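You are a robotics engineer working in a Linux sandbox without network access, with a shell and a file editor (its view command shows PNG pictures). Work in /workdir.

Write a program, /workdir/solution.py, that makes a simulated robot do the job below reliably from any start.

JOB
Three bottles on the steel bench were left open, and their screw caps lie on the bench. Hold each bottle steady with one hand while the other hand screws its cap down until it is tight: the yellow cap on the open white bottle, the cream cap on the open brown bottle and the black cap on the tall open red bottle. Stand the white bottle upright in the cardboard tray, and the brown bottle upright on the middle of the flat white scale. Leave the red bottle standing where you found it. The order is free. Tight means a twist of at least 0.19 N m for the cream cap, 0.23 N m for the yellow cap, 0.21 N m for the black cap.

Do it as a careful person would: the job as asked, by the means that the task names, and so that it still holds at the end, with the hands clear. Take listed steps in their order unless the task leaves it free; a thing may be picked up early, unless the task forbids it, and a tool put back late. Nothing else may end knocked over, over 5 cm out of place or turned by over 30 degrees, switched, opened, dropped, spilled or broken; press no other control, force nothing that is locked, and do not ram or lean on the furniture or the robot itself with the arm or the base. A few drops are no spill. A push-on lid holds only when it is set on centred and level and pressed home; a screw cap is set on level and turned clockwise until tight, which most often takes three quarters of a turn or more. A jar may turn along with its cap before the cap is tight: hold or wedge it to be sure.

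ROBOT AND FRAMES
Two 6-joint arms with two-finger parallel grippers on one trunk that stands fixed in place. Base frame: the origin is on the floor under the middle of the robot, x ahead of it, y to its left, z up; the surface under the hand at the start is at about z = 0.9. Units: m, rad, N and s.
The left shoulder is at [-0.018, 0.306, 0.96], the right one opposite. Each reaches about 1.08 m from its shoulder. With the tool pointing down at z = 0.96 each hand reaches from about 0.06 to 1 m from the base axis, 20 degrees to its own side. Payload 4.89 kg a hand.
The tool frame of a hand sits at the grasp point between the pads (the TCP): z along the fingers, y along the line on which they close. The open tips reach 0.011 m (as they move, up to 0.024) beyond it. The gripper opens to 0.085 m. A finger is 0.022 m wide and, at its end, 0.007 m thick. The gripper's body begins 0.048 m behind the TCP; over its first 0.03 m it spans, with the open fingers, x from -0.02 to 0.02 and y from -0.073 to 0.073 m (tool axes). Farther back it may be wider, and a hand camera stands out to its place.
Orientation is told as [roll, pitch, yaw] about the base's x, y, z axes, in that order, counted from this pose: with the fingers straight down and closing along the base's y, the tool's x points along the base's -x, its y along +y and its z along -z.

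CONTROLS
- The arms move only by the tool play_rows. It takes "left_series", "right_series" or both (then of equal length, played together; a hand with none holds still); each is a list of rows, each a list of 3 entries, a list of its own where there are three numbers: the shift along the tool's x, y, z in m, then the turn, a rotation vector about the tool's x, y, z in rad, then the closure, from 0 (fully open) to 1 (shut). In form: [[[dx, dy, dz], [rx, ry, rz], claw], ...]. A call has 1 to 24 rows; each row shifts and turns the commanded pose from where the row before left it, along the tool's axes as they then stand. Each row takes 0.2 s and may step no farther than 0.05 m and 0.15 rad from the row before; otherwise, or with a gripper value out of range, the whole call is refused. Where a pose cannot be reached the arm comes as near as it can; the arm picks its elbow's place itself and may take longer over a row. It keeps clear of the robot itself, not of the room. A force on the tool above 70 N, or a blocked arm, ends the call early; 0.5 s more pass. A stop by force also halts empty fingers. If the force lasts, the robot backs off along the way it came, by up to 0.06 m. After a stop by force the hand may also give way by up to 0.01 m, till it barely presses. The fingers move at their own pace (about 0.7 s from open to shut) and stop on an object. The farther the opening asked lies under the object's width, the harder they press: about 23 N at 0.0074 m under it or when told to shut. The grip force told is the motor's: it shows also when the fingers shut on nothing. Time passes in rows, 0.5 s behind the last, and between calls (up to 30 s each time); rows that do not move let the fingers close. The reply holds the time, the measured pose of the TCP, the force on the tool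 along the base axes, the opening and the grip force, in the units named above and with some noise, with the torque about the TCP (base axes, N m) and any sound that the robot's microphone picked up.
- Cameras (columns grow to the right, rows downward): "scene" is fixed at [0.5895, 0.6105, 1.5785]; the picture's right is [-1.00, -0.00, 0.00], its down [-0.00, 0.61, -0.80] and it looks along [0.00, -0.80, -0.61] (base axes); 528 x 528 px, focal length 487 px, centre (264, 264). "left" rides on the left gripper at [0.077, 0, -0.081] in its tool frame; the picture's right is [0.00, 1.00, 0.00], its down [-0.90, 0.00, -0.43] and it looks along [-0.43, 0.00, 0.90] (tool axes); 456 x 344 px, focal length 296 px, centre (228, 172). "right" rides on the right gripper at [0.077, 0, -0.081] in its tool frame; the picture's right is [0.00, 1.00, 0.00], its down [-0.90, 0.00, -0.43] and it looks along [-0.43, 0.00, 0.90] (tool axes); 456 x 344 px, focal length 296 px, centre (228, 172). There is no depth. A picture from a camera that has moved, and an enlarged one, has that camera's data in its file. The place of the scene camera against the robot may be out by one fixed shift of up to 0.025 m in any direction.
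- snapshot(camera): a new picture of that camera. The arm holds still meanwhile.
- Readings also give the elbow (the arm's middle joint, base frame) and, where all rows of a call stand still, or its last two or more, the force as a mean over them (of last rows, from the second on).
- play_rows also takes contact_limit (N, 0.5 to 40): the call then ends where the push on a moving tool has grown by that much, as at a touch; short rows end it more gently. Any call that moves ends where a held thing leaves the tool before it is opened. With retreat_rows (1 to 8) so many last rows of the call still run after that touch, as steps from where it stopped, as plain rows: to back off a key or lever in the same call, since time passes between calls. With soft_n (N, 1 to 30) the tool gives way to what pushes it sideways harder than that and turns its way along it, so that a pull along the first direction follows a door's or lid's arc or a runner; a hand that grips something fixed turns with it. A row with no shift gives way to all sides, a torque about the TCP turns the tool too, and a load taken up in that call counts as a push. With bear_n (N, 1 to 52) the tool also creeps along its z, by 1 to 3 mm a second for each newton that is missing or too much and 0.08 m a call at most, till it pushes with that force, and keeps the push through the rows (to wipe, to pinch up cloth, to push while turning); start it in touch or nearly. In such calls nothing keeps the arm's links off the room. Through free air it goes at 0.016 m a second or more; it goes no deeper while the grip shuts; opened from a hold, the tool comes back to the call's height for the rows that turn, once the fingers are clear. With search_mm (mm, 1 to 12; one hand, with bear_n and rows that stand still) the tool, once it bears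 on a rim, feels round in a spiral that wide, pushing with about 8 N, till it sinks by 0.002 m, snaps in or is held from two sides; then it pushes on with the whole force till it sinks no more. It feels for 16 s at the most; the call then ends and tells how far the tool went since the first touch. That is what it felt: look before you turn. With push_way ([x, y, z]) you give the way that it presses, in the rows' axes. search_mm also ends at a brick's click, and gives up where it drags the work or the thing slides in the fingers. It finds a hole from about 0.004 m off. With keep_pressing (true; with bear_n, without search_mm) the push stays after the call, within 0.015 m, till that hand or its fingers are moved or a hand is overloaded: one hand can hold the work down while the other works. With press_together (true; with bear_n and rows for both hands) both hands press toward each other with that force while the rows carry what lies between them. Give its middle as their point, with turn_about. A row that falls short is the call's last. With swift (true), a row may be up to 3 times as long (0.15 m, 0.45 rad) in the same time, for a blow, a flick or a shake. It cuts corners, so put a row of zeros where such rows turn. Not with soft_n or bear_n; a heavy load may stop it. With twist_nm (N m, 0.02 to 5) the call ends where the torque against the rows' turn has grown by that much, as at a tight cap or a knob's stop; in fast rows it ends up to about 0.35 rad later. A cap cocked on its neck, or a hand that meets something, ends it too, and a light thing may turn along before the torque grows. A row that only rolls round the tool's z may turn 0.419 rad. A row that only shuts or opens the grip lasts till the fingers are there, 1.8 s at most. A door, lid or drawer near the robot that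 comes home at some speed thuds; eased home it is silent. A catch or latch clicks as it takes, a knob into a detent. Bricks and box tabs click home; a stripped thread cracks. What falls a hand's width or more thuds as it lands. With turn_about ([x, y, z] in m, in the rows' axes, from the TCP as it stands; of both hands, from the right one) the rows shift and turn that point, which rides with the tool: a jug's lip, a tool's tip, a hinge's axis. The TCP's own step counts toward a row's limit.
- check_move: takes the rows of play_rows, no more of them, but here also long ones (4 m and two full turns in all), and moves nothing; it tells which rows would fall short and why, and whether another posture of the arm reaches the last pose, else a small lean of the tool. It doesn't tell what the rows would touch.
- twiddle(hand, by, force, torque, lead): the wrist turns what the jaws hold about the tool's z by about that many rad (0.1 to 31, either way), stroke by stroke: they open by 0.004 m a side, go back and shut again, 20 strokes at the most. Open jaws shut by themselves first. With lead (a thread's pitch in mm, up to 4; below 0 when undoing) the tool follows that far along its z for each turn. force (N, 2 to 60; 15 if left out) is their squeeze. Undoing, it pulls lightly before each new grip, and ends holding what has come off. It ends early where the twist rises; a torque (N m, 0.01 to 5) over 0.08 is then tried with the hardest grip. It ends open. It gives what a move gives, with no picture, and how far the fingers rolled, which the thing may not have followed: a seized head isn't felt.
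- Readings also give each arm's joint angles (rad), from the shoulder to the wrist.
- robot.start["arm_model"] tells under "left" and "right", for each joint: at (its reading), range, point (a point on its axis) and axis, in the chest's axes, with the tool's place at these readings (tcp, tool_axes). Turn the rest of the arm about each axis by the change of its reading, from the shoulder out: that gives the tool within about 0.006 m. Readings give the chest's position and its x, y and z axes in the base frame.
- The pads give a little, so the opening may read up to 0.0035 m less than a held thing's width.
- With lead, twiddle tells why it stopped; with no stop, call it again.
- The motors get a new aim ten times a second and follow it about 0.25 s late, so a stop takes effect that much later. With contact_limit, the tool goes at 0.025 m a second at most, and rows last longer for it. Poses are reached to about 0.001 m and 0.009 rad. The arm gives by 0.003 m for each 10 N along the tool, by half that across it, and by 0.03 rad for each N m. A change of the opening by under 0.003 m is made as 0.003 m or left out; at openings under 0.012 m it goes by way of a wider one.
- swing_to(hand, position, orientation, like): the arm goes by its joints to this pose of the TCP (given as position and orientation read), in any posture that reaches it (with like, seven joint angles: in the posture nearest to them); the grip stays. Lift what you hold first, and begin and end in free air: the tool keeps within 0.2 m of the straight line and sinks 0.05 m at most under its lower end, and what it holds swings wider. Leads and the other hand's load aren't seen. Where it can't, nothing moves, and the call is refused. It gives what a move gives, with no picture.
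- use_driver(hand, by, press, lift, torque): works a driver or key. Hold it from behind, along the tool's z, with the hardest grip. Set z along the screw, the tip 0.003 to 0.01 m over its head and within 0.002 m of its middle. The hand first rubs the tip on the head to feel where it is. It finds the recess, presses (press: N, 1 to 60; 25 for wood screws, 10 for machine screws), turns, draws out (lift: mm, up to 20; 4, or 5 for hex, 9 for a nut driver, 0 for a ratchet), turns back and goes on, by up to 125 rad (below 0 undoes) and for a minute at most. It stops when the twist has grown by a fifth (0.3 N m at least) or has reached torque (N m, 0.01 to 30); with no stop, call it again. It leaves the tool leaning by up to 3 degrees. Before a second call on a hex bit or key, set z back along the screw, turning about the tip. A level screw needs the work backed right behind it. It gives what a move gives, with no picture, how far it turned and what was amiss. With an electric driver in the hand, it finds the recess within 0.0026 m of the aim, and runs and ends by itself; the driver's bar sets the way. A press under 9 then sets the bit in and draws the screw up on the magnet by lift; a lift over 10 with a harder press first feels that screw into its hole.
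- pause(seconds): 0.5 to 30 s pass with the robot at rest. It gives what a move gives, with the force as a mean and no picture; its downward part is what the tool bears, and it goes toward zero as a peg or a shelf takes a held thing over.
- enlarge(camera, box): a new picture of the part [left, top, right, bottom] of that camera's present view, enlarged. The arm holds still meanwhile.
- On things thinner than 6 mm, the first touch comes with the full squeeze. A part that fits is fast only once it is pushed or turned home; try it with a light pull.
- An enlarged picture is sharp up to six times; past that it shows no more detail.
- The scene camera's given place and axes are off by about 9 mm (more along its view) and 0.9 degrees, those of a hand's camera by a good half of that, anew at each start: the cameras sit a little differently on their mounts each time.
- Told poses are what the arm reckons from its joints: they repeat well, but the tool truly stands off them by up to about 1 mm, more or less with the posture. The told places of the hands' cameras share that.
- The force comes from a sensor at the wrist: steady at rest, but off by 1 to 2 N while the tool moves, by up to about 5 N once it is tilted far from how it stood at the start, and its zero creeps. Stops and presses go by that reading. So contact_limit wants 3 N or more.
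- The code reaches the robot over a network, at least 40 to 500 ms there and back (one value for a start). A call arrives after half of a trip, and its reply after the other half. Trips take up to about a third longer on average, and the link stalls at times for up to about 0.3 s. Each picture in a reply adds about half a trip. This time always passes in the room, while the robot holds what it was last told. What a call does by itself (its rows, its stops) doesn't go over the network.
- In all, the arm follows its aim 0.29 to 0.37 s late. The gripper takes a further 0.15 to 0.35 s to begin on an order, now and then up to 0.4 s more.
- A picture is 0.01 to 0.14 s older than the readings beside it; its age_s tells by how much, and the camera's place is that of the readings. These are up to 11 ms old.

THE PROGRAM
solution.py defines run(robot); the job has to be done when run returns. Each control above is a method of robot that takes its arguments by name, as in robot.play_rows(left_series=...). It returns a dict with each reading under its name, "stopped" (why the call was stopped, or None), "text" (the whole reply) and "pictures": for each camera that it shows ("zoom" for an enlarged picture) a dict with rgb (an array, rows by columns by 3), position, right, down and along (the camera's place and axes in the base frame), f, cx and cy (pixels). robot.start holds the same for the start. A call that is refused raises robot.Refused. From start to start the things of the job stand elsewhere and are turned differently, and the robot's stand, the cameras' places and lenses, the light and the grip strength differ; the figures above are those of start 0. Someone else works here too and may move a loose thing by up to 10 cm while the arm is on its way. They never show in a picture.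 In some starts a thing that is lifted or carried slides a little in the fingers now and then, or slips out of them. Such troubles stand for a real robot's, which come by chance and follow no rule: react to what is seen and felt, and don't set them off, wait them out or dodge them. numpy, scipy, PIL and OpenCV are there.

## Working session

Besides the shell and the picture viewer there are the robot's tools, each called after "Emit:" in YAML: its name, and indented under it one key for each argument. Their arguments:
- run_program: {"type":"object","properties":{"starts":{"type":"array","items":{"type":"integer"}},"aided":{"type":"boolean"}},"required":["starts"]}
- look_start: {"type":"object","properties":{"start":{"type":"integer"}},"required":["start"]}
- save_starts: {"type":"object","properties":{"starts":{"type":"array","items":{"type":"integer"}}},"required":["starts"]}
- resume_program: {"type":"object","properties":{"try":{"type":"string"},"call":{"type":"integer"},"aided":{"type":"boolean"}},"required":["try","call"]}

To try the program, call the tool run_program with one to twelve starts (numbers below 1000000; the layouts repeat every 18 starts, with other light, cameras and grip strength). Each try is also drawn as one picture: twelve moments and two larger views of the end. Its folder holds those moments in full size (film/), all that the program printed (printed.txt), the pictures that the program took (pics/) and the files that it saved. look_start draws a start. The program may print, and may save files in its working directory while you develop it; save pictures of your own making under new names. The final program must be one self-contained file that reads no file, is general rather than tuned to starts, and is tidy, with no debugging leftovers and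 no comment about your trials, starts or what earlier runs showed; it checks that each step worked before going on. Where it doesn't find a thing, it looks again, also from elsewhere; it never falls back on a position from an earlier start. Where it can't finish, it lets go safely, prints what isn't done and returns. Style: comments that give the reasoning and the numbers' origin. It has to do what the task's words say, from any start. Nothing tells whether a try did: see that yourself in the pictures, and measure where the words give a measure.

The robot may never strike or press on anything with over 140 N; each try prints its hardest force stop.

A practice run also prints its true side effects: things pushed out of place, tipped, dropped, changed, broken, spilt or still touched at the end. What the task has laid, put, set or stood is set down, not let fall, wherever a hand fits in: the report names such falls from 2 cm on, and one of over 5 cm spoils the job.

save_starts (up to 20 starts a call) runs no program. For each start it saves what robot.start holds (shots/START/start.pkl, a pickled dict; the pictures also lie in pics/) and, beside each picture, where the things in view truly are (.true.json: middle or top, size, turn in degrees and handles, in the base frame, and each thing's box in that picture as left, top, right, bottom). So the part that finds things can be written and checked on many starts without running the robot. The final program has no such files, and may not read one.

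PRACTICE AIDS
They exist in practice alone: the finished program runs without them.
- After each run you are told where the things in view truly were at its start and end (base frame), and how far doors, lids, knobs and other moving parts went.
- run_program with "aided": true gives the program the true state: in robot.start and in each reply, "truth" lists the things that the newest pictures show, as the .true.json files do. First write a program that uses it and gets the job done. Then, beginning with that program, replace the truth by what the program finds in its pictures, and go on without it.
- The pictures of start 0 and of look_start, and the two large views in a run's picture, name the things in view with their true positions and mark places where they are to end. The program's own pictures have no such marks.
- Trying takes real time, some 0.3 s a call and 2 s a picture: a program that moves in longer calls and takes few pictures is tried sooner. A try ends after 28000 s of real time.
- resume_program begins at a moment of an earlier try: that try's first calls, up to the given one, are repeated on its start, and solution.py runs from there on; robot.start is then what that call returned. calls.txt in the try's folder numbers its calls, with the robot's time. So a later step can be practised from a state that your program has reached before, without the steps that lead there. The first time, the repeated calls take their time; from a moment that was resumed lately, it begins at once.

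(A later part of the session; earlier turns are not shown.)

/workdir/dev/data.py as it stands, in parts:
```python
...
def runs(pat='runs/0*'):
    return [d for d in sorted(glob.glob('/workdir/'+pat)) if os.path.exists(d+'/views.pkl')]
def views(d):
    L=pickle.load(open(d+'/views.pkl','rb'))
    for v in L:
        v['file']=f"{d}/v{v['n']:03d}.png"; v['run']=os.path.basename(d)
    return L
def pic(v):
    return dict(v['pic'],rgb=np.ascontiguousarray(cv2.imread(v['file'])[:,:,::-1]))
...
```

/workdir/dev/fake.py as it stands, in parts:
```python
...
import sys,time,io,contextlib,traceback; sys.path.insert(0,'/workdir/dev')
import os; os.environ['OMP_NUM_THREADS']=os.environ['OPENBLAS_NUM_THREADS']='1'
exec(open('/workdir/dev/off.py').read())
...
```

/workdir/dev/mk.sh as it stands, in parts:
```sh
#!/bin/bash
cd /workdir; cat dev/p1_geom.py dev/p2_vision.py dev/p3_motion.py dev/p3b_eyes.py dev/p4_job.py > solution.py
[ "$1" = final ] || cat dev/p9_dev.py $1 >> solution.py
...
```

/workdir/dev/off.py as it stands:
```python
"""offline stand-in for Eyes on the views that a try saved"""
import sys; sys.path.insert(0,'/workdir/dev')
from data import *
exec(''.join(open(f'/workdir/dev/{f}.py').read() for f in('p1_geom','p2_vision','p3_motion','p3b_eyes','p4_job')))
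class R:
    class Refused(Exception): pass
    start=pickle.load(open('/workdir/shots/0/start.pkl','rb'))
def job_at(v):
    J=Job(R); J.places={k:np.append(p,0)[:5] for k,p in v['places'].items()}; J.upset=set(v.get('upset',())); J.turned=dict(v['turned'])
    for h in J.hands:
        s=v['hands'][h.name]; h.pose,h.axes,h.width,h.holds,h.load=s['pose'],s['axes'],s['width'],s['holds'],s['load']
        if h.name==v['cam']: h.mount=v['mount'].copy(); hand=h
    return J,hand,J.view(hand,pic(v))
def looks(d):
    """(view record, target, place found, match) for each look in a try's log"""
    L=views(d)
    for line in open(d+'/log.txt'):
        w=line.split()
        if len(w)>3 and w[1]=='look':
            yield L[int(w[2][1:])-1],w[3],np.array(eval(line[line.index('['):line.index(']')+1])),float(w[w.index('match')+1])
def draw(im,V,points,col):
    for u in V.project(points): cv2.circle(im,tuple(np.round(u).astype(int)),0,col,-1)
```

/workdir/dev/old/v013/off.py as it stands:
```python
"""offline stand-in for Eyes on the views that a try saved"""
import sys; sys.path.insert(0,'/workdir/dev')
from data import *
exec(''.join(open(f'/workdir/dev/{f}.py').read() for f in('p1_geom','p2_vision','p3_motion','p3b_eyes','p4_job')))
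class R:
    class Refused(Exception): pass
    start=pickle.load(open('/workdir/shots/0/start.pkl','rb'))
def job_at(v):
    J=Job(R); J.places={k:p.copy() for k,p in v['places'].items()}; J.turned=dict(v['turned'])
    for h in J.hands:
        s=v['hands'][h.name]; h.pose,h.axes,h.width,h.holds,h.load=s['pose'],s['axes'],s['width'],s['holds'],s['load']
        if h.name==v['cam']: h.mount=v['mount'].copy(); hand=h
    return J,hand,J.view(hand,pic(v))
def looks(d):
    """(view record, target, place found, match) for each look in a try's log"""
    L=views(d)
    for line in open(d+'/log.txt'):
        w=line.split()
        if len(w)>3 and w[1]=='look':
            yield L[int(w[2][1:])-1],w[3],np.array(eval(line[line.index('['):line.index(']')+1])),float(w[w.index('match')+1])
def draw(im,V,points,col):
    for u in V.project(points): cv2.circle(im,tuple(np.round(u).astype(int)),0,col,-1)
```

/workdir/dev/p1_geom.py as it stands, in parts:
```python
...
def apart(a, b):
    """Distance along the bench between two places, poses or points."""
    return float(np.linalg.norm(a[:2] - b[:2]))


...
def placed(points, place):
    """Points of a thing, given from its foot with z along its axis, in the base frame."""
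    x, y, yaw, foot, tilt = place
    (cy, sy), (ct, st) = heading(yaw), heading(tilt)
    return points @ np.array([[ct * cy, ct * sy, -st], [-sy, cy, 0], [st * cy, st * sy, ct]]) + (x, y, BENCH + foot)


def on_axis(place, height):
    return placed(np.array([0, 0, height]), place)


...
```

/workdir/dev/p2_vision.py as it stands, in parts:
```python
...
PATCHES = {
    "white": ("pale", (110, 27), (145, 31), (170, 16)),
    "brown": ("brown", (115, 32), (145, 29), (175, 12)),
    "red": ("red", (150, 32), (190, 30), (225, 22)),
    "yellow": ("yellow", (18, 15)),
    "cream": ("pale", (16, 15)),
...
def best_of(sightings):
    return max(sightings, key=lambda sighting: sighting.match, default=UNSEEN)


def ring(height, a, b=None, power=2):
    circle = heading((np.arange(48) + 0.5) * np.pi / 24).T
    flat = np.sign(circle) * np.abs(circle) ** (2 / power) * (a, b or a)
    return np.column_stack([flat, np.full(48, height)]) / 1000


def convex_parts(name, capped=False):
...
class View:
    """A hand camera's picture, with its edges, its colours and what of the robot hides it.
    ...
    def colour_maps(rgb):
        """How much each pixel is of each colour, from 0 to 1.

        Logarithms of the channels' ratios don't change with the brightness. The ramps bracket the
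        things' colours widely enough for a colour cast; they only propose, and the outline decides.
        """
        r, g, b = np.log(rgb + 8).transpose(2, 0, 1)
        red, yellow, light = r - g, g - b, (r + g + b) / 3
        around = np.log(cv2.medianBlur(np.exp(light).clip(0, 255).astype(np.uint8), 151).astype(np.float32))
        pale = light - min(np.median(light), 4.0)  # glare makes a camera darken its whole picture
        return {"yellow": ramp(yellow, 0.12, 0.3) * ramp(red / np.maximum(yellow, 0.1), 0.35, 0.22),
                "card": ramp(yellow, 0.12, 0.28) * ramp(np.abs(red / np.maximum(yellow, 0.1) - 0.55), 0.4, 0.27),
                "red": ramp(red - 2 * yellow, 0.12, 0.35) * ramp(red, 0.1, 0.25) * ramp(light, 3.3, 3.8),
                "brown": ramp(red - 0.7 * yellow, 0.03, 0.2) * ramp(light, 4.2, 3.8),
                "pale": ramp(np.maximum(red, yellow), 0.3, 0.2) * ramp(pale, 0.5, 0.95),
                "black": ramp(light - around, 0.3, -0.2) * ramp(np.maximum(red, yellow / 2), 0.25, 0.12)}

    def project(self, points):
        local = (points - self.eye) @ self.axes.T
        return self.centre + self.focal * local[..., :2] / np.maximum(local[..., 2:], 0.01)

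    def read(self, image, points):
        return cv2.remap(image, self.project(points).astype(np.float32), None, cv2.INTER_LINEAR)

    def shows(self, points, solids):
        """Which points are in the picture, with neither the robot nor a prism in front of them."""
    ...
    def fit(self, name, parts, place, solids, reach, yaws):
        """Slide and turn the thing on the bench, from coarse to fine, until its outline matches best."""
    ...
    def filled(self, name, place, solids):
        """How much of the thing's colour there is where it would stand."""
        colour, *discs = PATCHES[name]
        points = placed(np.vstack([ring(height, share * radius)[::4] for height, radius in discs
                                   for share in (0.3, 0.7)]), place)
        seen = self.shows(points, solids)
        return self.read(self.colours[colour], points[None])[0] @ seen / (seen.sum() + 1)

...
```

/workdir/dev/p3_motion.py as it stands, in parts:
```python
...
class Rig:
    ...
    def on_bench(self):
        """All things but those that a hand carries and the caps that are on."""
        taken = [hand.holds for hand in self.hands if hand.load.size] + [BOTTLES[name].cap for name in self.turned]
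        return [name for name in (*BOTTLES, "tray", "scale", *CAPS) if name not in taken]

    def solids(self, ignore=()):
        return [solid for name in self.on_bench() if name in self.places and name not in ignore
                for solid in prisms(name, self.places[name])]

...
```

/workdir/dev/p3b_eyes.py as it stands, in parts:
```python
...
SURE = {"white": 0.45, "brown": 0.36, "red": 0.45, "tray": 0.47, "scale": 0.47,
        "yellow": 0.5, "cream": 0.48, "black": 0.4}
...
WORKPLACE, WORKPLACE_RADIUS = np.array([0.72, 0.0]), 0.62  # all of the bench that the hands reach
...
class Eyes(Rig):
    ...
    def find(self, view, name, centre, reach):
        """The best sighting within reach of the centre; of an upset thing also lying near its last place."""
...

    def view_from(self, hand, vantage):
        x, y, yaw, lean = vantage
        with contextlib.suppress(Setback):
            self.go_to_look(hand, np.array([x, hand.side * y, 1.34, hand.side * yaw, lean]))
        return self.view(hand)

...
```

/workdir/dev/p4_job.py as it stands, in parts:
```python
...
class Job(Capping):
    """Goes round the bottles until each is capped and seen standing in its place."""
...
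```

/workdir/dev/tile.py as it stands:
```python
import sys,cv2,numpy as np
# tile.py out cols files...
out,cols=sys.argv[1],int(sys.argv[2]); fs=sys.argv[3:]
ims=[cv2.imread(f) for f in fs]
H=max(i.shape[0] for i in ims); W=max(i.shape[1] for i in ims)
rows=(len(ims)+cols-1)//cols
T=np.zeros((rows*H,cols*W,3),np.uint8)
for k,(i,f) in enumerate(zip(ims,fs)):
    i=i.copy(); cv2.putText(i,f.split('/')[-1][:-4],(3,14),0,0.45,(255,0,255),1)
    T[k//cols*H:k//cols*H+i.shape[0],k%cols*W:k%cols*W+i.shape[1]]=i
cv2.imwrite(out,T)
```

View /workdir/runs/031_start203/film.png

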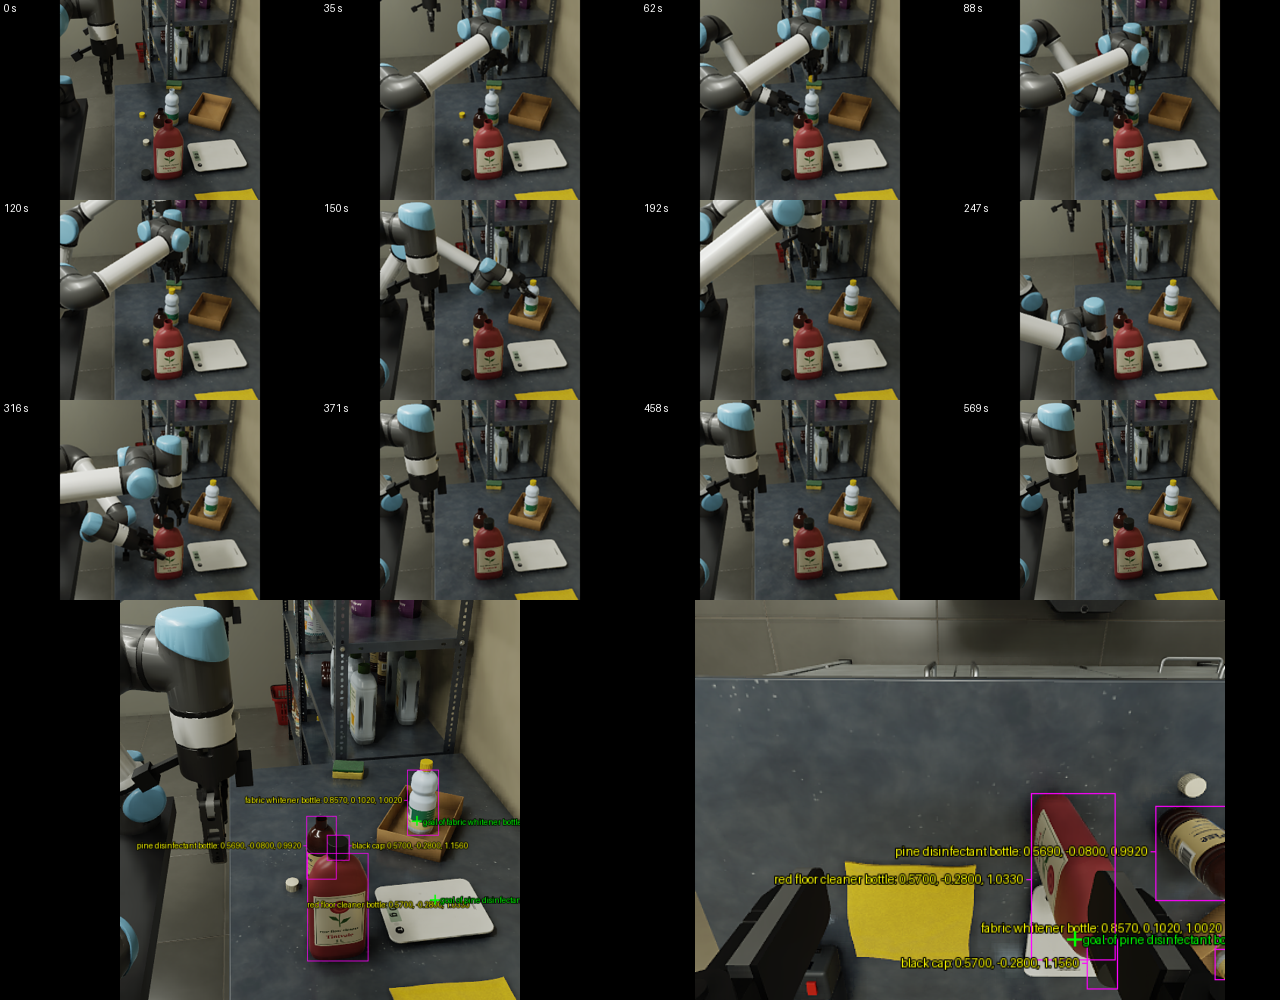

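View /workdir/runs/031_start193/film.png

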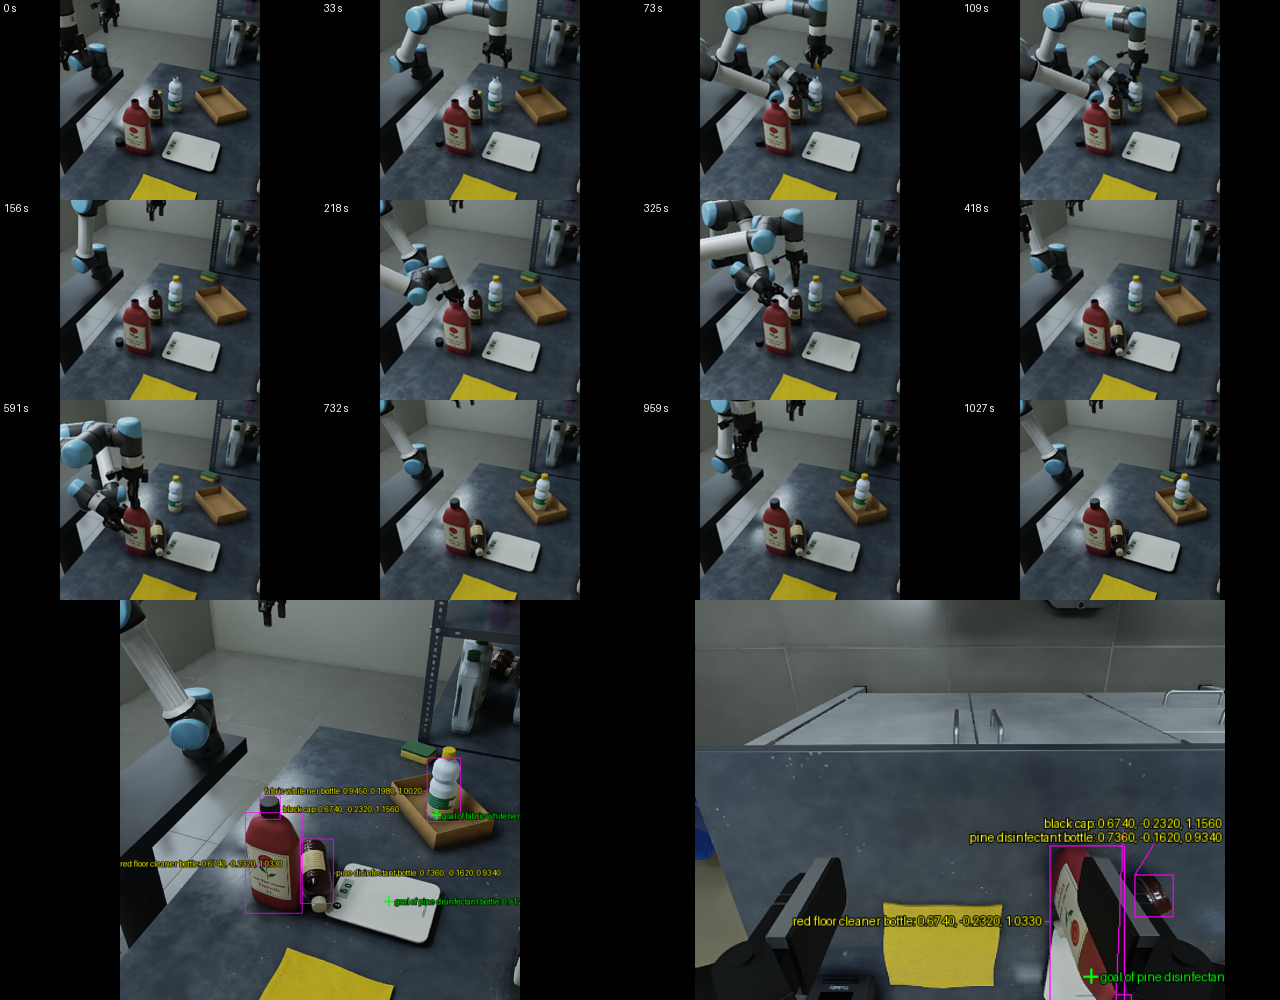

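```bash
cd /workdir && P=runs/031_start203/pics; python3 dev/tile.py dev/t.png 3 $P/101_right.png $P/200_right.png $P/224_right.png $P/113_right.png $P/110_left.png $P/014_right.png; P=runs/031_start193/pics; python3 dev/tile.py dev/t2.png 3 $P/080_left.png $P/096_left.png $P/177_right.png $P/191_left.png $P/195_right.png $P/199_left.png $P/202_right.png $P/206_left.png $P/327_right.png; cat runs/031_start203/pics/101_right.json; cat runs/031_start203/pics/200_right.json
```

```text
{"position": [0.3581, -0.0874, 1.0136], "right": [-0.0596, 0.9982, -0.0011], "down": [0.5666, 0.0347, 0.8233], "along": [0.8219, 0.0484, -0.5676], "f": 296.5, "cx": 228.0, "cy": 172.0, "age_s": 0.027}{"position": [0.3523, -0.0931, 1.0131], "right": [-0.0587, 0.9983, -0.0073], "down": [0.5658, 0.0392, 0.8236], "along": [0.8225, 0.0441, -0.5671], "f": 296.5, "cx": 228.0, "cy": 172.0, "age_s": 0.02}
```

View /workdir/dev/t.png

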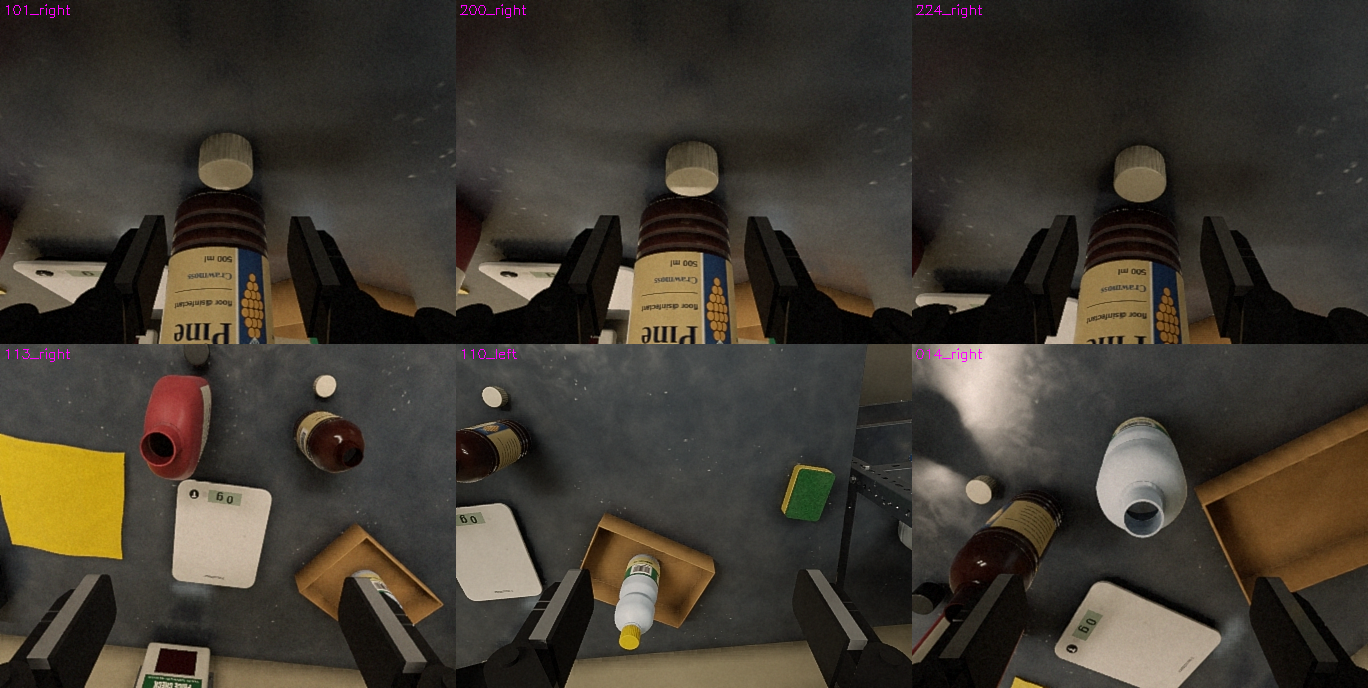

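View /workdir/dev/t2.png

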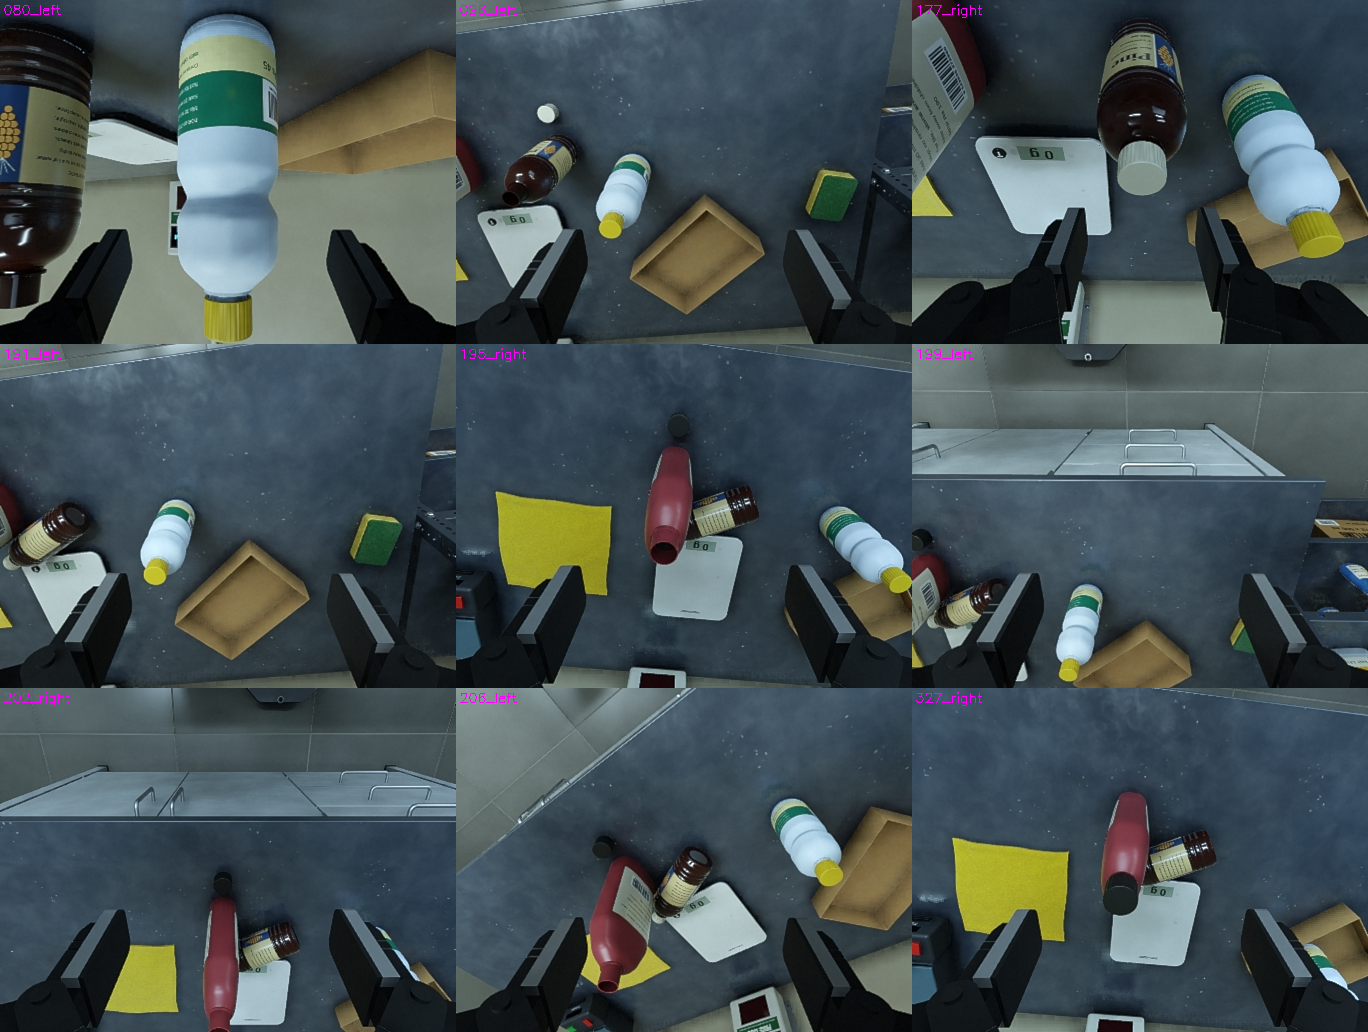

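```bash
cd /workdir && cat > dev/t203.py <<'EOF'
import sys,json,cv2,numpy as np
sys.path.insert(0,'/workdir/dev')
exec(open('/workdir/dev/off.py').read())
def load(d,n,mount=np.zeros(6)):
    j=json.load(open(f'/workdir/runs/{d}/pics/{n}.json')); j['rgb']=cv2.imread(f'/workdir/runs/{d}/pics/{n}.png')[:,:,::-1].copy()
    return View(j,mount,np.zeros((0,4))),j
if __name__=='__main__':
  for n in ('101_right','200_right','224_right','248_right'):
    v,j=load('031_start203',n)
    rgb=cv2.GaussianBlur(j['rgb'].astype(np.float32),(0,0),0.8); r,g,b=np.log(rgb+8).transpose(2,0,1)
    f=v.filled; v.filled=lambda *a:1.0
    s=v.fit('cream',convex_parts('cream'),np.array([0.5,-0.08,0,0,0.]),[],0.02,np.zeros(1))
    u=v.project(on_axis(s.place,0.017)).round().astype(int); w=np.s_[u[1]-8:u[1]+8,u[0]-12:u[0]+12]
    print(n,s.place.round(3),'match',round(s.match,2),'filled',round(f('cream',s.place,[]),2),'red',(r-g)[w].mean().round(2),'yellow',(g-b)[w].mean().round(2),'light',((r+g+b)/3)[w].mean().round(2),'medians',[np.median(x).round(2) for x in (r-g,g-b,(r+g+b)/3)])
EOF
python3 dev/t203.py; sed -n 70,82p runs/031_start193/calls.txt | tr '\n' ';'; echo; sed -n 150,175p runs/031_start193/calls.txt | tr '\n' ';'; cat runs/031_start193/pics/177_right.json
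```

```text
101_right [ 0.498 -0.08   0.     0.     0.   ] match 0.44 filled 0.04 red 0.13 yellow 0.31 light 4.63 medians [np.float32(0.06), np.float32(0.11), np.float32(3.88)]
200_right [ 0.499 -0.08   0.     0.     0.   ] match 0.45 filled 0.12 red 0.13 yellow 0.29 light 4.76 medians [np.float32(0.06), np.float32(0.1), np.float32(3.97)]
224_right [ 0.499 -0.08   0.     0.     0.   ] match 0.44 filled 0.1 red 0.13 yellow 0.29 light 4.67 medians [np.float32(0.06), np.float32(0.1), np.float32(3.8)]
248_right [ 0.499 -0.08   0.     0.     0.   ] match 0.48 filled 0.15 red 0.12 yellow 0.29 light 4.7 medians [np.float32(0.06), np.float32(0.11), np.float32(3.81)]
70 145.6 s play_rows;71 146.6 s check_move;72 149.9 s play_rows;73 151.5 s play_rows;74 152.5 s check_move;75 155.8 s play_rows;76 155.9 s snapshot;77 156.9 s check_move;78 160.2 s play_rows;79 160.3 s snapshot;80 182.3 s check_move;81 185.6 s play_rows;82 186.6 s check_move;
150 345.4 s play_rows;151 347.3 s play_rows;152 348.6 s play_rows;153 350.2 s play_rows;154 351.2 s play_rows;155 352.1 s check_move;156 355.5 s play_rows;157 357.3 s play_rows;158 358.2 s check_move;159 360.9 s play_rows;160 361.1 s snapshot;161 362.1 s check_move;162 365.4 s play_rows;163 365.5 s snapshot;164 390.4 s check_move;165 392.3 s play_rows;166 392.5 s snapshot;167 393.4 s check_move;168 396.3 s play_rows;169 396.4 s snapshot;170 417.8 s check_move;171 420.0 s play_rows;172 420.1 s snapshot;173 421.6 s check_move;174 424.7 s play_rows;175 425.4 s check_move;{"position": [0.5463, -0.0352, 1.2044], "right": [-0.0272, 0.9996, -0.0044], "down": [0.7024, 0.0222, 0.7114], "along": [0.7112, 0.0163, -0.7028], "f": 296.5, "cx": 228.0, "cy": 172.0, "age_s": 0.035}
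```

```bash
cd /workdir && P=runs/031_start198/pics; python3 dev/tile.py dev/t.png 3 $P/125_right.png $P/134_right.png $P/142_right.png $P/165_right.png $P/200_right.png $P/208_right.png; sed -n 120,150p runs/031_start198/calls.txt | tr '\n' ';'; ls -la --time-style=full-iso runs | grep 031 | awk '{print $7,$9}'
```

```text
120 292.7 s play_rows;121 293.9 s play_rows;122 295.5 s play_rows;123 297.3 s play_rows;124 298.6 s check_move;125 304.4 s play_rows;126 306.1 s play_rows;127 307.6 s check_move;128 312.1 s play_rows;129 313.3 s play_rows;130 314.3 s check_move;131 316.9 s play_rows;132 317.1 s snapshot;133 318.3 s check_move;134 321.0 s play_rows;135 321.3 s snapshot;136 330.1 s check_move;137 332.3 s play_rows;138 332.6 s snapshot;139 333.7 s check_move;140 335.9 s play_rows;141 336.1 s snapshot;142 344.4 s check_move;143 346.8 s play_rows;144 347.1 s snapshot;145 349.0 s check_move;146 352.1 s play_rows;147 353.1 s check_move;148 355.5 s play_rows;149 355.8 s snapshot;150 367.6 s check_move;20:01:22.031725490 023_start136
00:13:26.252246737 031_start192
02:05:09.640477765 031_start193
00:14:38.100249213 031_start194
00:14:27.112248834 031_start195
00:13:22.820246619 031_start196
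00:15:09.072250281 031_start197
00:21:40.368263766 031_start198
00:13:18.012246453 031_start199
00:14:04.692248062 031_start200
00:15:25.892250860 031_start201
00:14:04.456248054 031_start202
00:18:41.388257598 031_start203
```

View /workdir/dev/t.png

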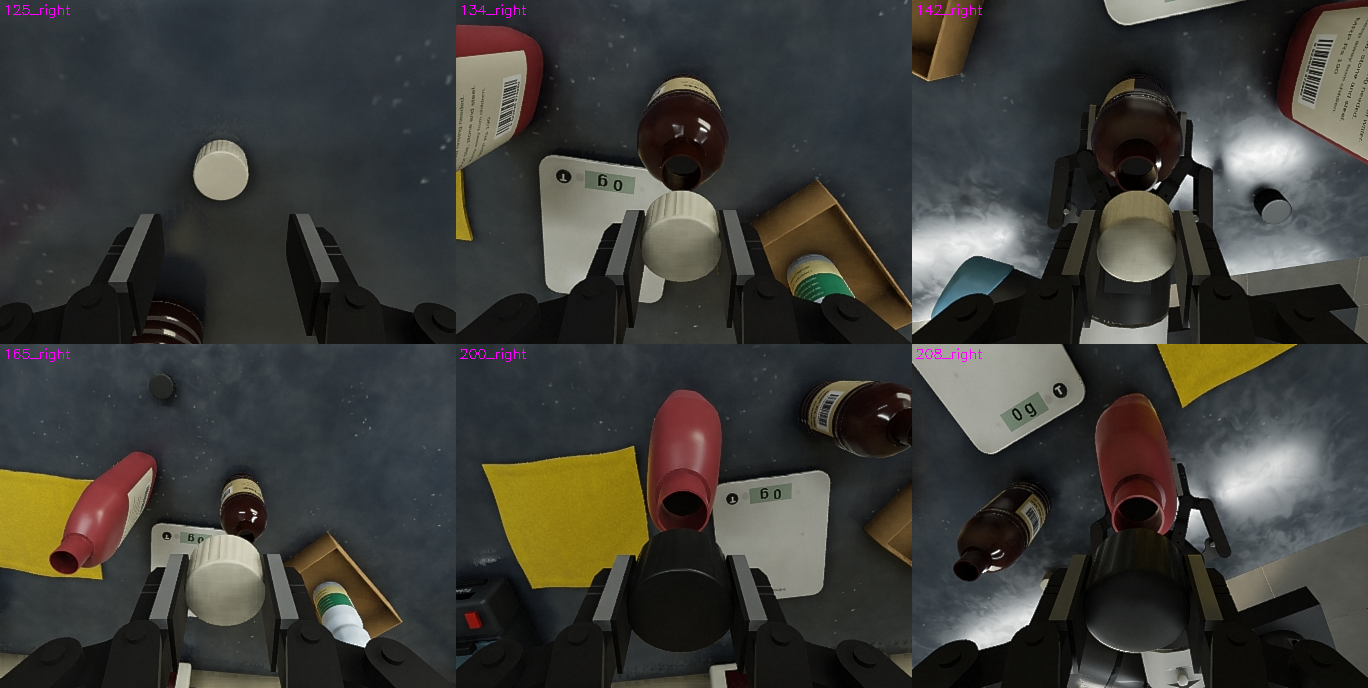

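```bash
cd /workdir && cat > dev/colours.py <<'EOF'
import sys; sys.path.insert(0,'/workdir/dev')
exec(open('/workdir/dev/off.py').read())
from multiprocessing import Pool
def one(d):
    out=[]; cache={}
    for v,name,found,match in looks(d):
        if match<0.2: continue
        J,hand,V=job_at(v)
        if name not in J.places: continue
        rgb=cv2.GaussianBlur(pic(v)['rgb'].astype(np.float32),(0,0),0.8); r,g,b=np.log(rgb+8).transpose(2,0,1)
        maps=np.dstack([r-g,g-b,(r+g+b)/3])
        colour,*discs=PATCHES[name]; place=np.append(found,0)[:5]
        points=placed(np.vstack([ring(h,s*rad)[::4] for h,rad in discs for s in (0.3,0.7)]),place)
        seen=V.shows(points,J.solids([name]))
        if seen.sum()<3: continue
        vals=V.read(maps,points[None])[0][seen]
        out.append(dict(name=name,tag=v['tag'],run=v['run'],n=v['n'],vals=vals,med=np.median(maps.reshape(-1,3),0),match=match,filled=float(V.filled(name,place,J.solids([name])))))
    return out
if __name__=='__main__':
    ds=[d for r in ('021','024','025','026','027','029') for d in runs('runs/'+r+'*')]
    R_=[x for o in Pool(2).map(one,ds) for x in o]
    pickle.dump(R_,open('/workdir/dev/colours.pkl','wb'))
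    q=[0,1,10,50,90,99,100]
    print('medians',[np.percentile([r['med'][k] for r in R_],q).round(2).tolist() for k in range(3)])
    for n in SURE:
        rs=[r for r in R_ if r['name']==n]; m=np.array([np.median(r['vals'],0) for r in rs])
        print(n,len(rs))
        for k,t in enumerate(('red','yellow','light')): print('   ',t,np.percentile(m[:,k],q).round(2),' rel',np.percentile(m[:,k]-[r['med'][k] for r in rs],q).round(2))
        for tag in sorted({r['tag'] for r in rs}):
            x=[r for r in rs if r['tag']==tag]; print('      ',tag,len(x),'filled',np.percentile([r['filled'] for r in x],[0,5,50]).round(2),'match/SURE',np.percentile([r['match']/SURE[n] for r in x],[0,5,50]).round(2))
EOF
time python3 dev/colours.py
```

```text
medians [[-0.25, -0.2, -0.15, -0.09, -0.02, 0.02, 0.07], [-0.2, -0.17, -0.13, -0.06, 0.01, 0.09, 0.18], [3.67, 3.88, 4.06, 4.28, 4.51, 4.77, 5.2]]
white 505
    red [-0.17 -0.16 -0.12 -0.08 -0.03  0.    0.02]  rel [-0.12 -0.1  -0.04  0.01  0.05  0.09  0.11]
    yellow [-0.14 -0.11 -0.08 -0.05 -0.01  0.    0.02]  rel [-0.18 -0.16 -0.07  0.01  0.06  0.09  0.16]
    light [4.53 4.72 4.97 5.27 5.42 5.53 5.55]  rel [0.27 0.42 0.63 0.94 1.15 1.27 1.32]
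       carry 64 filled [0.7  0.82 0.99] match/SURE [0.75 1.01 1.34]
       hold 126 filled [0.81 0.82 0.85] match/SURE [1.06 1.14 1.34]
       seat 63 filled [0.47 0.6  0.71] match/SURE [0.92 1.01 1.19]
       w 124 filled [0.47 0.64 0.82] match/SURE [0.97 1.15 1.32]
       watch 128 filled [0.68 0.7  0.81] match/SURE [1.23 1.41 1.49]
brown 463
    red [-0.09 -0.02  0.07  0.28  0.47  0.53  0.58]  rel [0.05 0.06 0.13 0.36 0.53 0.59 0.62]
    yellow [-0.04  0.02  0.05  0.1   0.16  0.21  0.23]  rel [-0.01  0.01  0.06  0.15  0.21  0.24  0.25]
    light [2.77 2.9  3.1  3.38 4.03 4.88 4.99]  rel [-1.53 -1.24 -1.1  -0.89 -0.26  0.72  0.81]
       carry 66 filled [0.23 0.27 0.48] match/SURE [0.91 0.95 1.11]
       hold 126 filled [0.53 0.6  0.68] match/SURE [1.11 1.2  1.32]
       seat 63 filled [0.39 0.46 0.61] match/SURE [0.84 0.92 1.06]
       w 78 filled [0.45 0.56 0.64] match/SURE [1.16 1.24 1.39]
       watch 130 filled [0.28 0.34 0.46] match/SURE [1.14 1.26 1.43]
red 355
    red [0.58 0.58 0.64 0.73 0.82 0.88 0.92]  rel [0.69 0.71 0.76 0.82 0.89 0.95 0.96]
    yellow [-0.18 -0.17 -0.13 -0.06  0.04  0.12  0.14]  rel [-0.07 -0.06 -0.02  0.01  0.09  0.12  0.14]
    light [3.59 3.62 3.84 4.25 4.55 4.7  4.78]  rel [-0.64 -0.52 -0.41 -0.03  0.22  0.27  0.29]
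       carry 6 filled [0.56 0.6  0.86] match/SURE [1.14 1.17 1.36]
       hold 124 filled [0.81 0.86 0.9 ] match/SURE [1.03 1.16 1.29]
       seat 62 filled [0.48 0.52 0.74] match/SURE [0.8  0.99 1.16]
       w 28 filled [0.7  0.77 0.84] match/SURE [1.24 1.27 1.41]
       watch 135 filled [0.69 0.73 0.77] match/SURE [1.2  1.29 1.39]
tray 192
    red [0.11 0.13 0.16 0.21 0.27 0.32 0.34]  rel [0.23 0.25 0.27 0.3  0.33 0.34 0.35]
    yellow [0.3  0.31 0.35 0.42 0.5  0.56 0.62]  rel [0.4  0.42 0.45 0.48 0.51 0.55 0.56]
    light [3.88 4.12 4.35 4.58 4.84 5.05 5.07]  rel [-0.15 -0.11  0.12  0.28  0.48  0.53  0.57]
       watch 192 filled [0.5  0.56 0.68] match/SURE [1.06 1.17 1.33]
scale 193
    red [-0.14 -0.14 -0.07 -0.03  0.01  0.04  0.04]  rel [0.   0.   0.02 0.04 0.07 0.08 0.09]
    yellow [-0.05 -0.04 -0.03  0.02  0.06  0.07  0.1 ]  rel [0.01 0.02 0.04 0.06 0.08 0.1  0.11]
    light [4.78 4.84 4.95 5.14 5.27 5.38 5.41]  rel [0.62 0.66 0.71 0.85 0.98 1.06 1.1 ]
       watch 193 filled [0.49 0.6  0.86] match/SURE [0.8 1.  1.3]
yellow 80
    red [0.   0.02 0.04 0.07 0.11 0.22 0.3 ]  rel [0.13 0.15 0.18 0.21 0.24 0.34 0.42]
    yellow [0.92 0.97 1.13 1.37 1.49 1.63 1.65]  rel [1.05 1.1  1.23 1.51 1.59 1.72 1.79]
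    light [3.64 4.02 4.61 4.8  4.99 5.09 5.2 ]  rel [-1.03 -0.67  0.38  0.43  0.49  0.5   0.51]
       pick_cap 77 filled [0.91 0.96 0.96] match/SURE [1.41 1.45 1.56]
       stand_up 3 filled [0.66 0.69 0.96] match/SURE [1.47 1.48 1.57]
cream 87
    red [-0.1  -0.08 -0.05 -0.01  0.03  0.05  0.06]  rel [0.05 0.07 0.08 0.11 0.13 0.15 0.16]
    yellow [0.02 0.02 0.03 0.08 0.14 0.17 0.19]  rel [0.14 0.14 0.15 0.18 0.21 0.23 0.23]
    light [4.5  4.79 4.93 5.12 5.31 5.4  5.41]  rel [0.73 0.74 0.79 0.89 0.99 1.06 1.07]
       pick_cap 87 filled [0.52 0.9  0.96] match/SURE [1.12 1.24 1.47]
black 105
    red [-0.12 -0.12 -0.07  0.02  0.16  0.22  0.28]  rel [0.04 0.05 0.08 0.13 0.25 0.3  0.33]
    yellow [-0.03 -0.03  0.    0.06  0.13  0.16  0.17]  rel [0.05 0.06 0.09 0.16 0.2  0.22 0.23]
    light [2.55 2.63 2.98 3.24 3.47 3.75 3.82]  rel [-1.35 -1.3  -1.05 -0.92 -0.76 -0.68 -0.66]
       pick_cap 105 filled [0.34 0.46 0.96] match/SURE [0.84 1.1  1.37]
real	1m13.354s
user	2m16.222s
sys	0m3.730s
```

```bash
cd /workdir && cat dev/evalfind.py; cat > dev/ramps.py <<'EOF'
import pickle,numpy as np
R=pickle.load(open('/workdir/dev/colours.pkl','rb'))
def ramp(v,a,b): return np.clip((v-a)/(b-a),0,1)
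def maps(v,med,k,new):
    red=v[:,0]-k*(med[0]+0.09); yellow=v[:,1]-k*(med[1]+0.06); light=v[:,2]; pale=light-min(med[2],4.0)
    return {"yellow": ramp(yellow, 0.12, 0.3) * ramp(red / np.maximum(yellow, 0.1), 0.35, 0.22),
     "card": ramp(yellow, 0.12, 0.28) * ramp(np.abs(red / np.maximum(yellow, 0.1) - 0.55), 0.4, 0.27),
     "red": ramp(red - 2 * yellow, 0.12, 0.35) * ramp(red, 0.1, 0.25) * ramp(light, 3.3, 3.8),
     "brown": ramp(red - 0.7 * yellow, 0.03, 0.2) * ramp(light, 4.2, 3.8),
     "pale": ramp(np.maximum(red, yellow), 0.3, 0.2) * (ramp(pale, 0.4, 0.85) if new else ramp(pale,0.5,0.95)),
     "black": ramp(np.maximum(red, yellow / 2), *((0.32,0.18) if new else (0.25, 0.12)))}
C=dict(white='pale',brown='brown',red='red',yellow='yellow',cream='pale',black='black',tray='card',scale='pale')
for k,new in ((0,0),(1,0),(1,1)):
    print('k',k,new)
    for n,c in C.items():
        x=[maps(r['vals'],r['med'],k,new)[c].sum()/(len(r['vals'])+1) for r in R if r['name']==n]
        print('  ',n,np.percentile(x,[0,1,5,50]).round(2))
EOF
python3 dev/ramps.py
```

```text
from vis import *
import time
out=[]; T={}; PC=pickle.load(open('padcal.pkl','rb'))
for d in runs(sys.argv[1]):
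    L=annotate(views(d))
    for v in L:
        if not v['tag'].startswith(tuple(sys.argv[2].split(','))): continue
        V=view(v,PC[(v['run'],v['cam'])])
        for n in SHAPES:
            p=v['things'].get(n); 
            if p is None and n not in CAPS and v['n']<5: p=L[3]['things'].get(n)
            if p is None and v['n']<5: p=L[4]['things'].get(n,L[8]['things'].get(n))
            t=time.time()
            found=V.search(n,n in v['capped'],solids_of(v,n),np.array([0.72,0,0,0 if p is None else p[3]]),0.62)
            T[n]=T.get(n,[])+[time.time()-t]
            vis=0
            if p is not None:
                pts,_=V.outline(convex_parts(n,n in v['capped']),p); vis=V.shows(pts,solids_of(v,n)).mean()
            out.append(dict(run=v['run'],n=v['n'],tag=v['tag'],name=n,vis=vis,found=[(s.match,s.seen,f,9 if p is None else np.linalg.norm(s.place[:2]-p[:2]),0 if p is None else np.degrees(wrap(2*(s.place[2]-p[2]))/2),s.place) for s,f in found]))
pickle.dump(out,open(sys.argv[3],'wb')); print({k:round(np.mean(x),2) for k,x in T.items()})
k 0 0
   white [0.47 0.56 0.67 0.83]
   brown [0.23 0.28 0.35 0.58]
   red [0.48 0.52 0.69 0.81]
   yellow [0.66 0.86 0.96 0.96]
   cream [0.52 0.73 0.9  0.96]
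   black [0.34 0.36 0.46 0.96]
   tray [0.5  0.55 0.56 0.68]
   scale [0.48 0.56 0.6  0.86]
k 1 0
   white [0.47 0.56 0.67 0.83]
   brown [0.25 0.29 0.35 0.57]
   red [0.48 0.52 0.69 0.81]
   yellow [0.65 0.86 0.96 0.96]
   cream [0.52 0.73 0.9  0.96]
   black [0.39 0.4  0.5  0.96]
   tray [0.5  0.53 0.56 0.67]
   scale [0.48 0.56 0.6  0.86]
k 1 1
   white [0.57 0.64 0.71 0.84]
   brown [0.25 0.29 0.35 0.57]
   red [0.48 0.52 0.69 0.81]
   yellow [0.65 0.86 0.96 0.96]
   cream [0.73 0.91 0.96 0.96]
   black [0.52 0.68 0.76 0.96]
   tray [0.5  0.53 0.56 0.67]
   scale [0.53 0.58 0.64 0.89]
```

```bash
cd /workdir && cp dev/p2_vision.py dev/old/p2_v3.py && cp dev/p4_job.py dev/old/p4_v3.py && cp dev/p3b_eyes.py dev/old/p3b_v3.py && python3 - <<'EOF'
p='dev/p2_vision.py'; s=open(p).read()
def rep(a,b):
    global s
    assert s.count(a)==1,(a,s.count(a))
    s=s.replace(a,b)
rep('''        Logarithms of the channels' ratios don't change with the brightness. The ramps bracket the
        things' colours widely enough for a colour cast; they only propose, and the outline decides.
        """
        r, g, b = np.log(rgb + 8).transpose(2, 0, 1)
        red, yellow, light = r - g, g - b, (r + g + b) / 3
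''','''        Logarithms of the channels' ratios don't change with the brightness. A colour cast is taken
        out by the bench, which fills most of a picture and reads -0.09 and -0.06 in plain light.
        The ramps bracket the things' colours widely; they only propose, and the outline decides.
        """
        r, g, b = np.log(rgb + 8).transpose(2, 0, 1)
        red, yellow, light = r - g - np.median(r - g) - 0.09, g - b - np.median(g - b) - 0.06, (r + g + b) / 3
''')
rep('''ramp(pale, 0.5, 0.95)''','''ramp(pale, 0.4, 0.85)''')
rep('''ramp(np.maximum(red, yellow / 2), 0.25, 0.12)''','''ramp(np.maximum(red, yellow / 2), 0.3, 0.17)''')
open(p,'w').write(s)
EOF
python3 dev/t203.py
cat > dev/surveys.py <<'EOF'
"""first survey of each logged try again, offline: true and false matches"""
import sys,os; os.environ['OMP_NUM_THREADS']=os.environ['OPENBLAS_NUM_THREADS']='1'
sys.path.insert(0,'/workdir/dev')
exec(open('/workdir/dev/off.py').read())
cv2.setNumThreads(1)
if len(sys.argv)>2: exec(open(sys.argv[2]).read())
from multiprocessing import Pool
def one(d):
    L=views(d); first=next(v for v in L if len(v['places'])==8 and v['tag']!='view_from'); ref=first['places']
    J=Job(R); Vs=[]
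    for v in L[:4]:
        v=dict(v,mount=first['mount']*0+[w for w in L if w['cam']==v['cam'] and w['n']>4][0]['mount']*[1,1,1,0,0,0])
        Vs.append(job_at(v)[2])
    out={}
    for name in J.on_bench():
        ss=[J.find(V,name,WORKPLACE,WORKPLACE_RADIUS) for V in Vs]
        good=max([s.match for s in ss if apart(s.place,ref[name])<0.03],default=0); bad=max([s.match for s in ss if apart(s.place,ref[name])>=0.03],default=0)
        out[name]=(good/SURE[name],bad/SURE[name])
        if best_of(ss).match>SURE[name]: J.places[name]=best_of(ss).place
    return d[-12:],out
ds=[d for r in ('024','025','026','027') for d in runs('runs/'+r+'*')]
res=Pool(2).map(one,ds); pickle.dump(res,open(sys.argv[1],'wb'))
for n in SURE:
    g=np.array([o[n][0] for _,o in res]); b=np.array([o[n][1] for _,o in res])
    print(n,'true',np.percentile(g,[0,5,25,50]).round(2),'below',int((g<1).sum()),'false',np.percentile(b,[50,90,100]).round(2),'wrong wins',[d for d,o in res if o[n][1]>max(1,o[n][0])])
EOF
(time python3 dev/surveys.py dev/sv_new.pkl) > dev/sv_new.txt 2>&1; cat dev/sv_new.txt; grep -h -- "-> approach" runs/02[4-7]*/log.txt | awk '{print $5,$7,$8}' | sort | uniq -c
```

```text
101_right [ 0.498 -0.08   0.     0.     0.   ] match 0.44 filled 0.77 red 0.13 yellow 0.31 light 4.63 medians [np.float32(0.06), np.float32(0.11), np.float32(3.88)]
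200_right [ 0.499 -0.08   0.     0.     0.   ] match 0.45 filled 0.83 red 0.13 yellow 0.29 light 4.76 medians [np.float32(0.06), np.float32(0.1), np.float32(3.97)]
224_right [ 0.499 -0.08   0.     0.     0.   ] match 0.44 filled 0.96 red 0.13 yellow 0.29 light 4.67 medians [np.float32(0.06), np.float32(0.1), np.float32(3.8)]
248_right [ 0.499 -0.08   0.     0.     0.   ] match 0.48 filled 0.96 red 0.12 yellow 0.29 light 4.7 medians [np.float32(0.06), np.float32(0.11), np.float32(3.81)]
white true [1.34 1.36 1.4  1.44] below 0 false [0.38 0.57 0.65] wrong wins []
brown true [1.09 1.17 1.27 1.32] below 0 false [0.   0.54 0.82] wrong wins []
red true [1.14 1.25 1.33 1.38] below 0 false [0.   0.49 0.87] wrong wins []
tray true [1.16 1.2  1.3  1.36] below 0 false [0.   0.64 0.88] wrong wins []
scale true [1.   1.01 1.21 1.34] below 0 false [0.66 0.81 0.96] wrong wins []
yellow true [1.41 1.45 1.48 1.5 ] below 0 false [0.38 0.61 0.68] wrong wins []
cream true [1.32 1.39 1.41 1.44] below 0 false [0.   0.   0.52] wrong wins []
black true [1.01 1.2  1.38 1.42] below 0 false [0.58 0.79 0.85] wrong wins []

real	4m54.367s
user	9m20.027s
sys	0m10.516s
     26 [0.11, 0.96, 0.067]
     14 [0.11, 1.1, 0.067]
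     39 [0.136, 0.96, 0.067]
     10 [0.136, 1.1, 0.067]
     14 [0.184, 0.611, 0.03]
      1 [0.259, 0.0, 0.037]
      3 [0.259, 0.0, 0.03]
      1 [0.262, 0.349, 0.037]
      1 [0.265, 0.611, 0.037]
```

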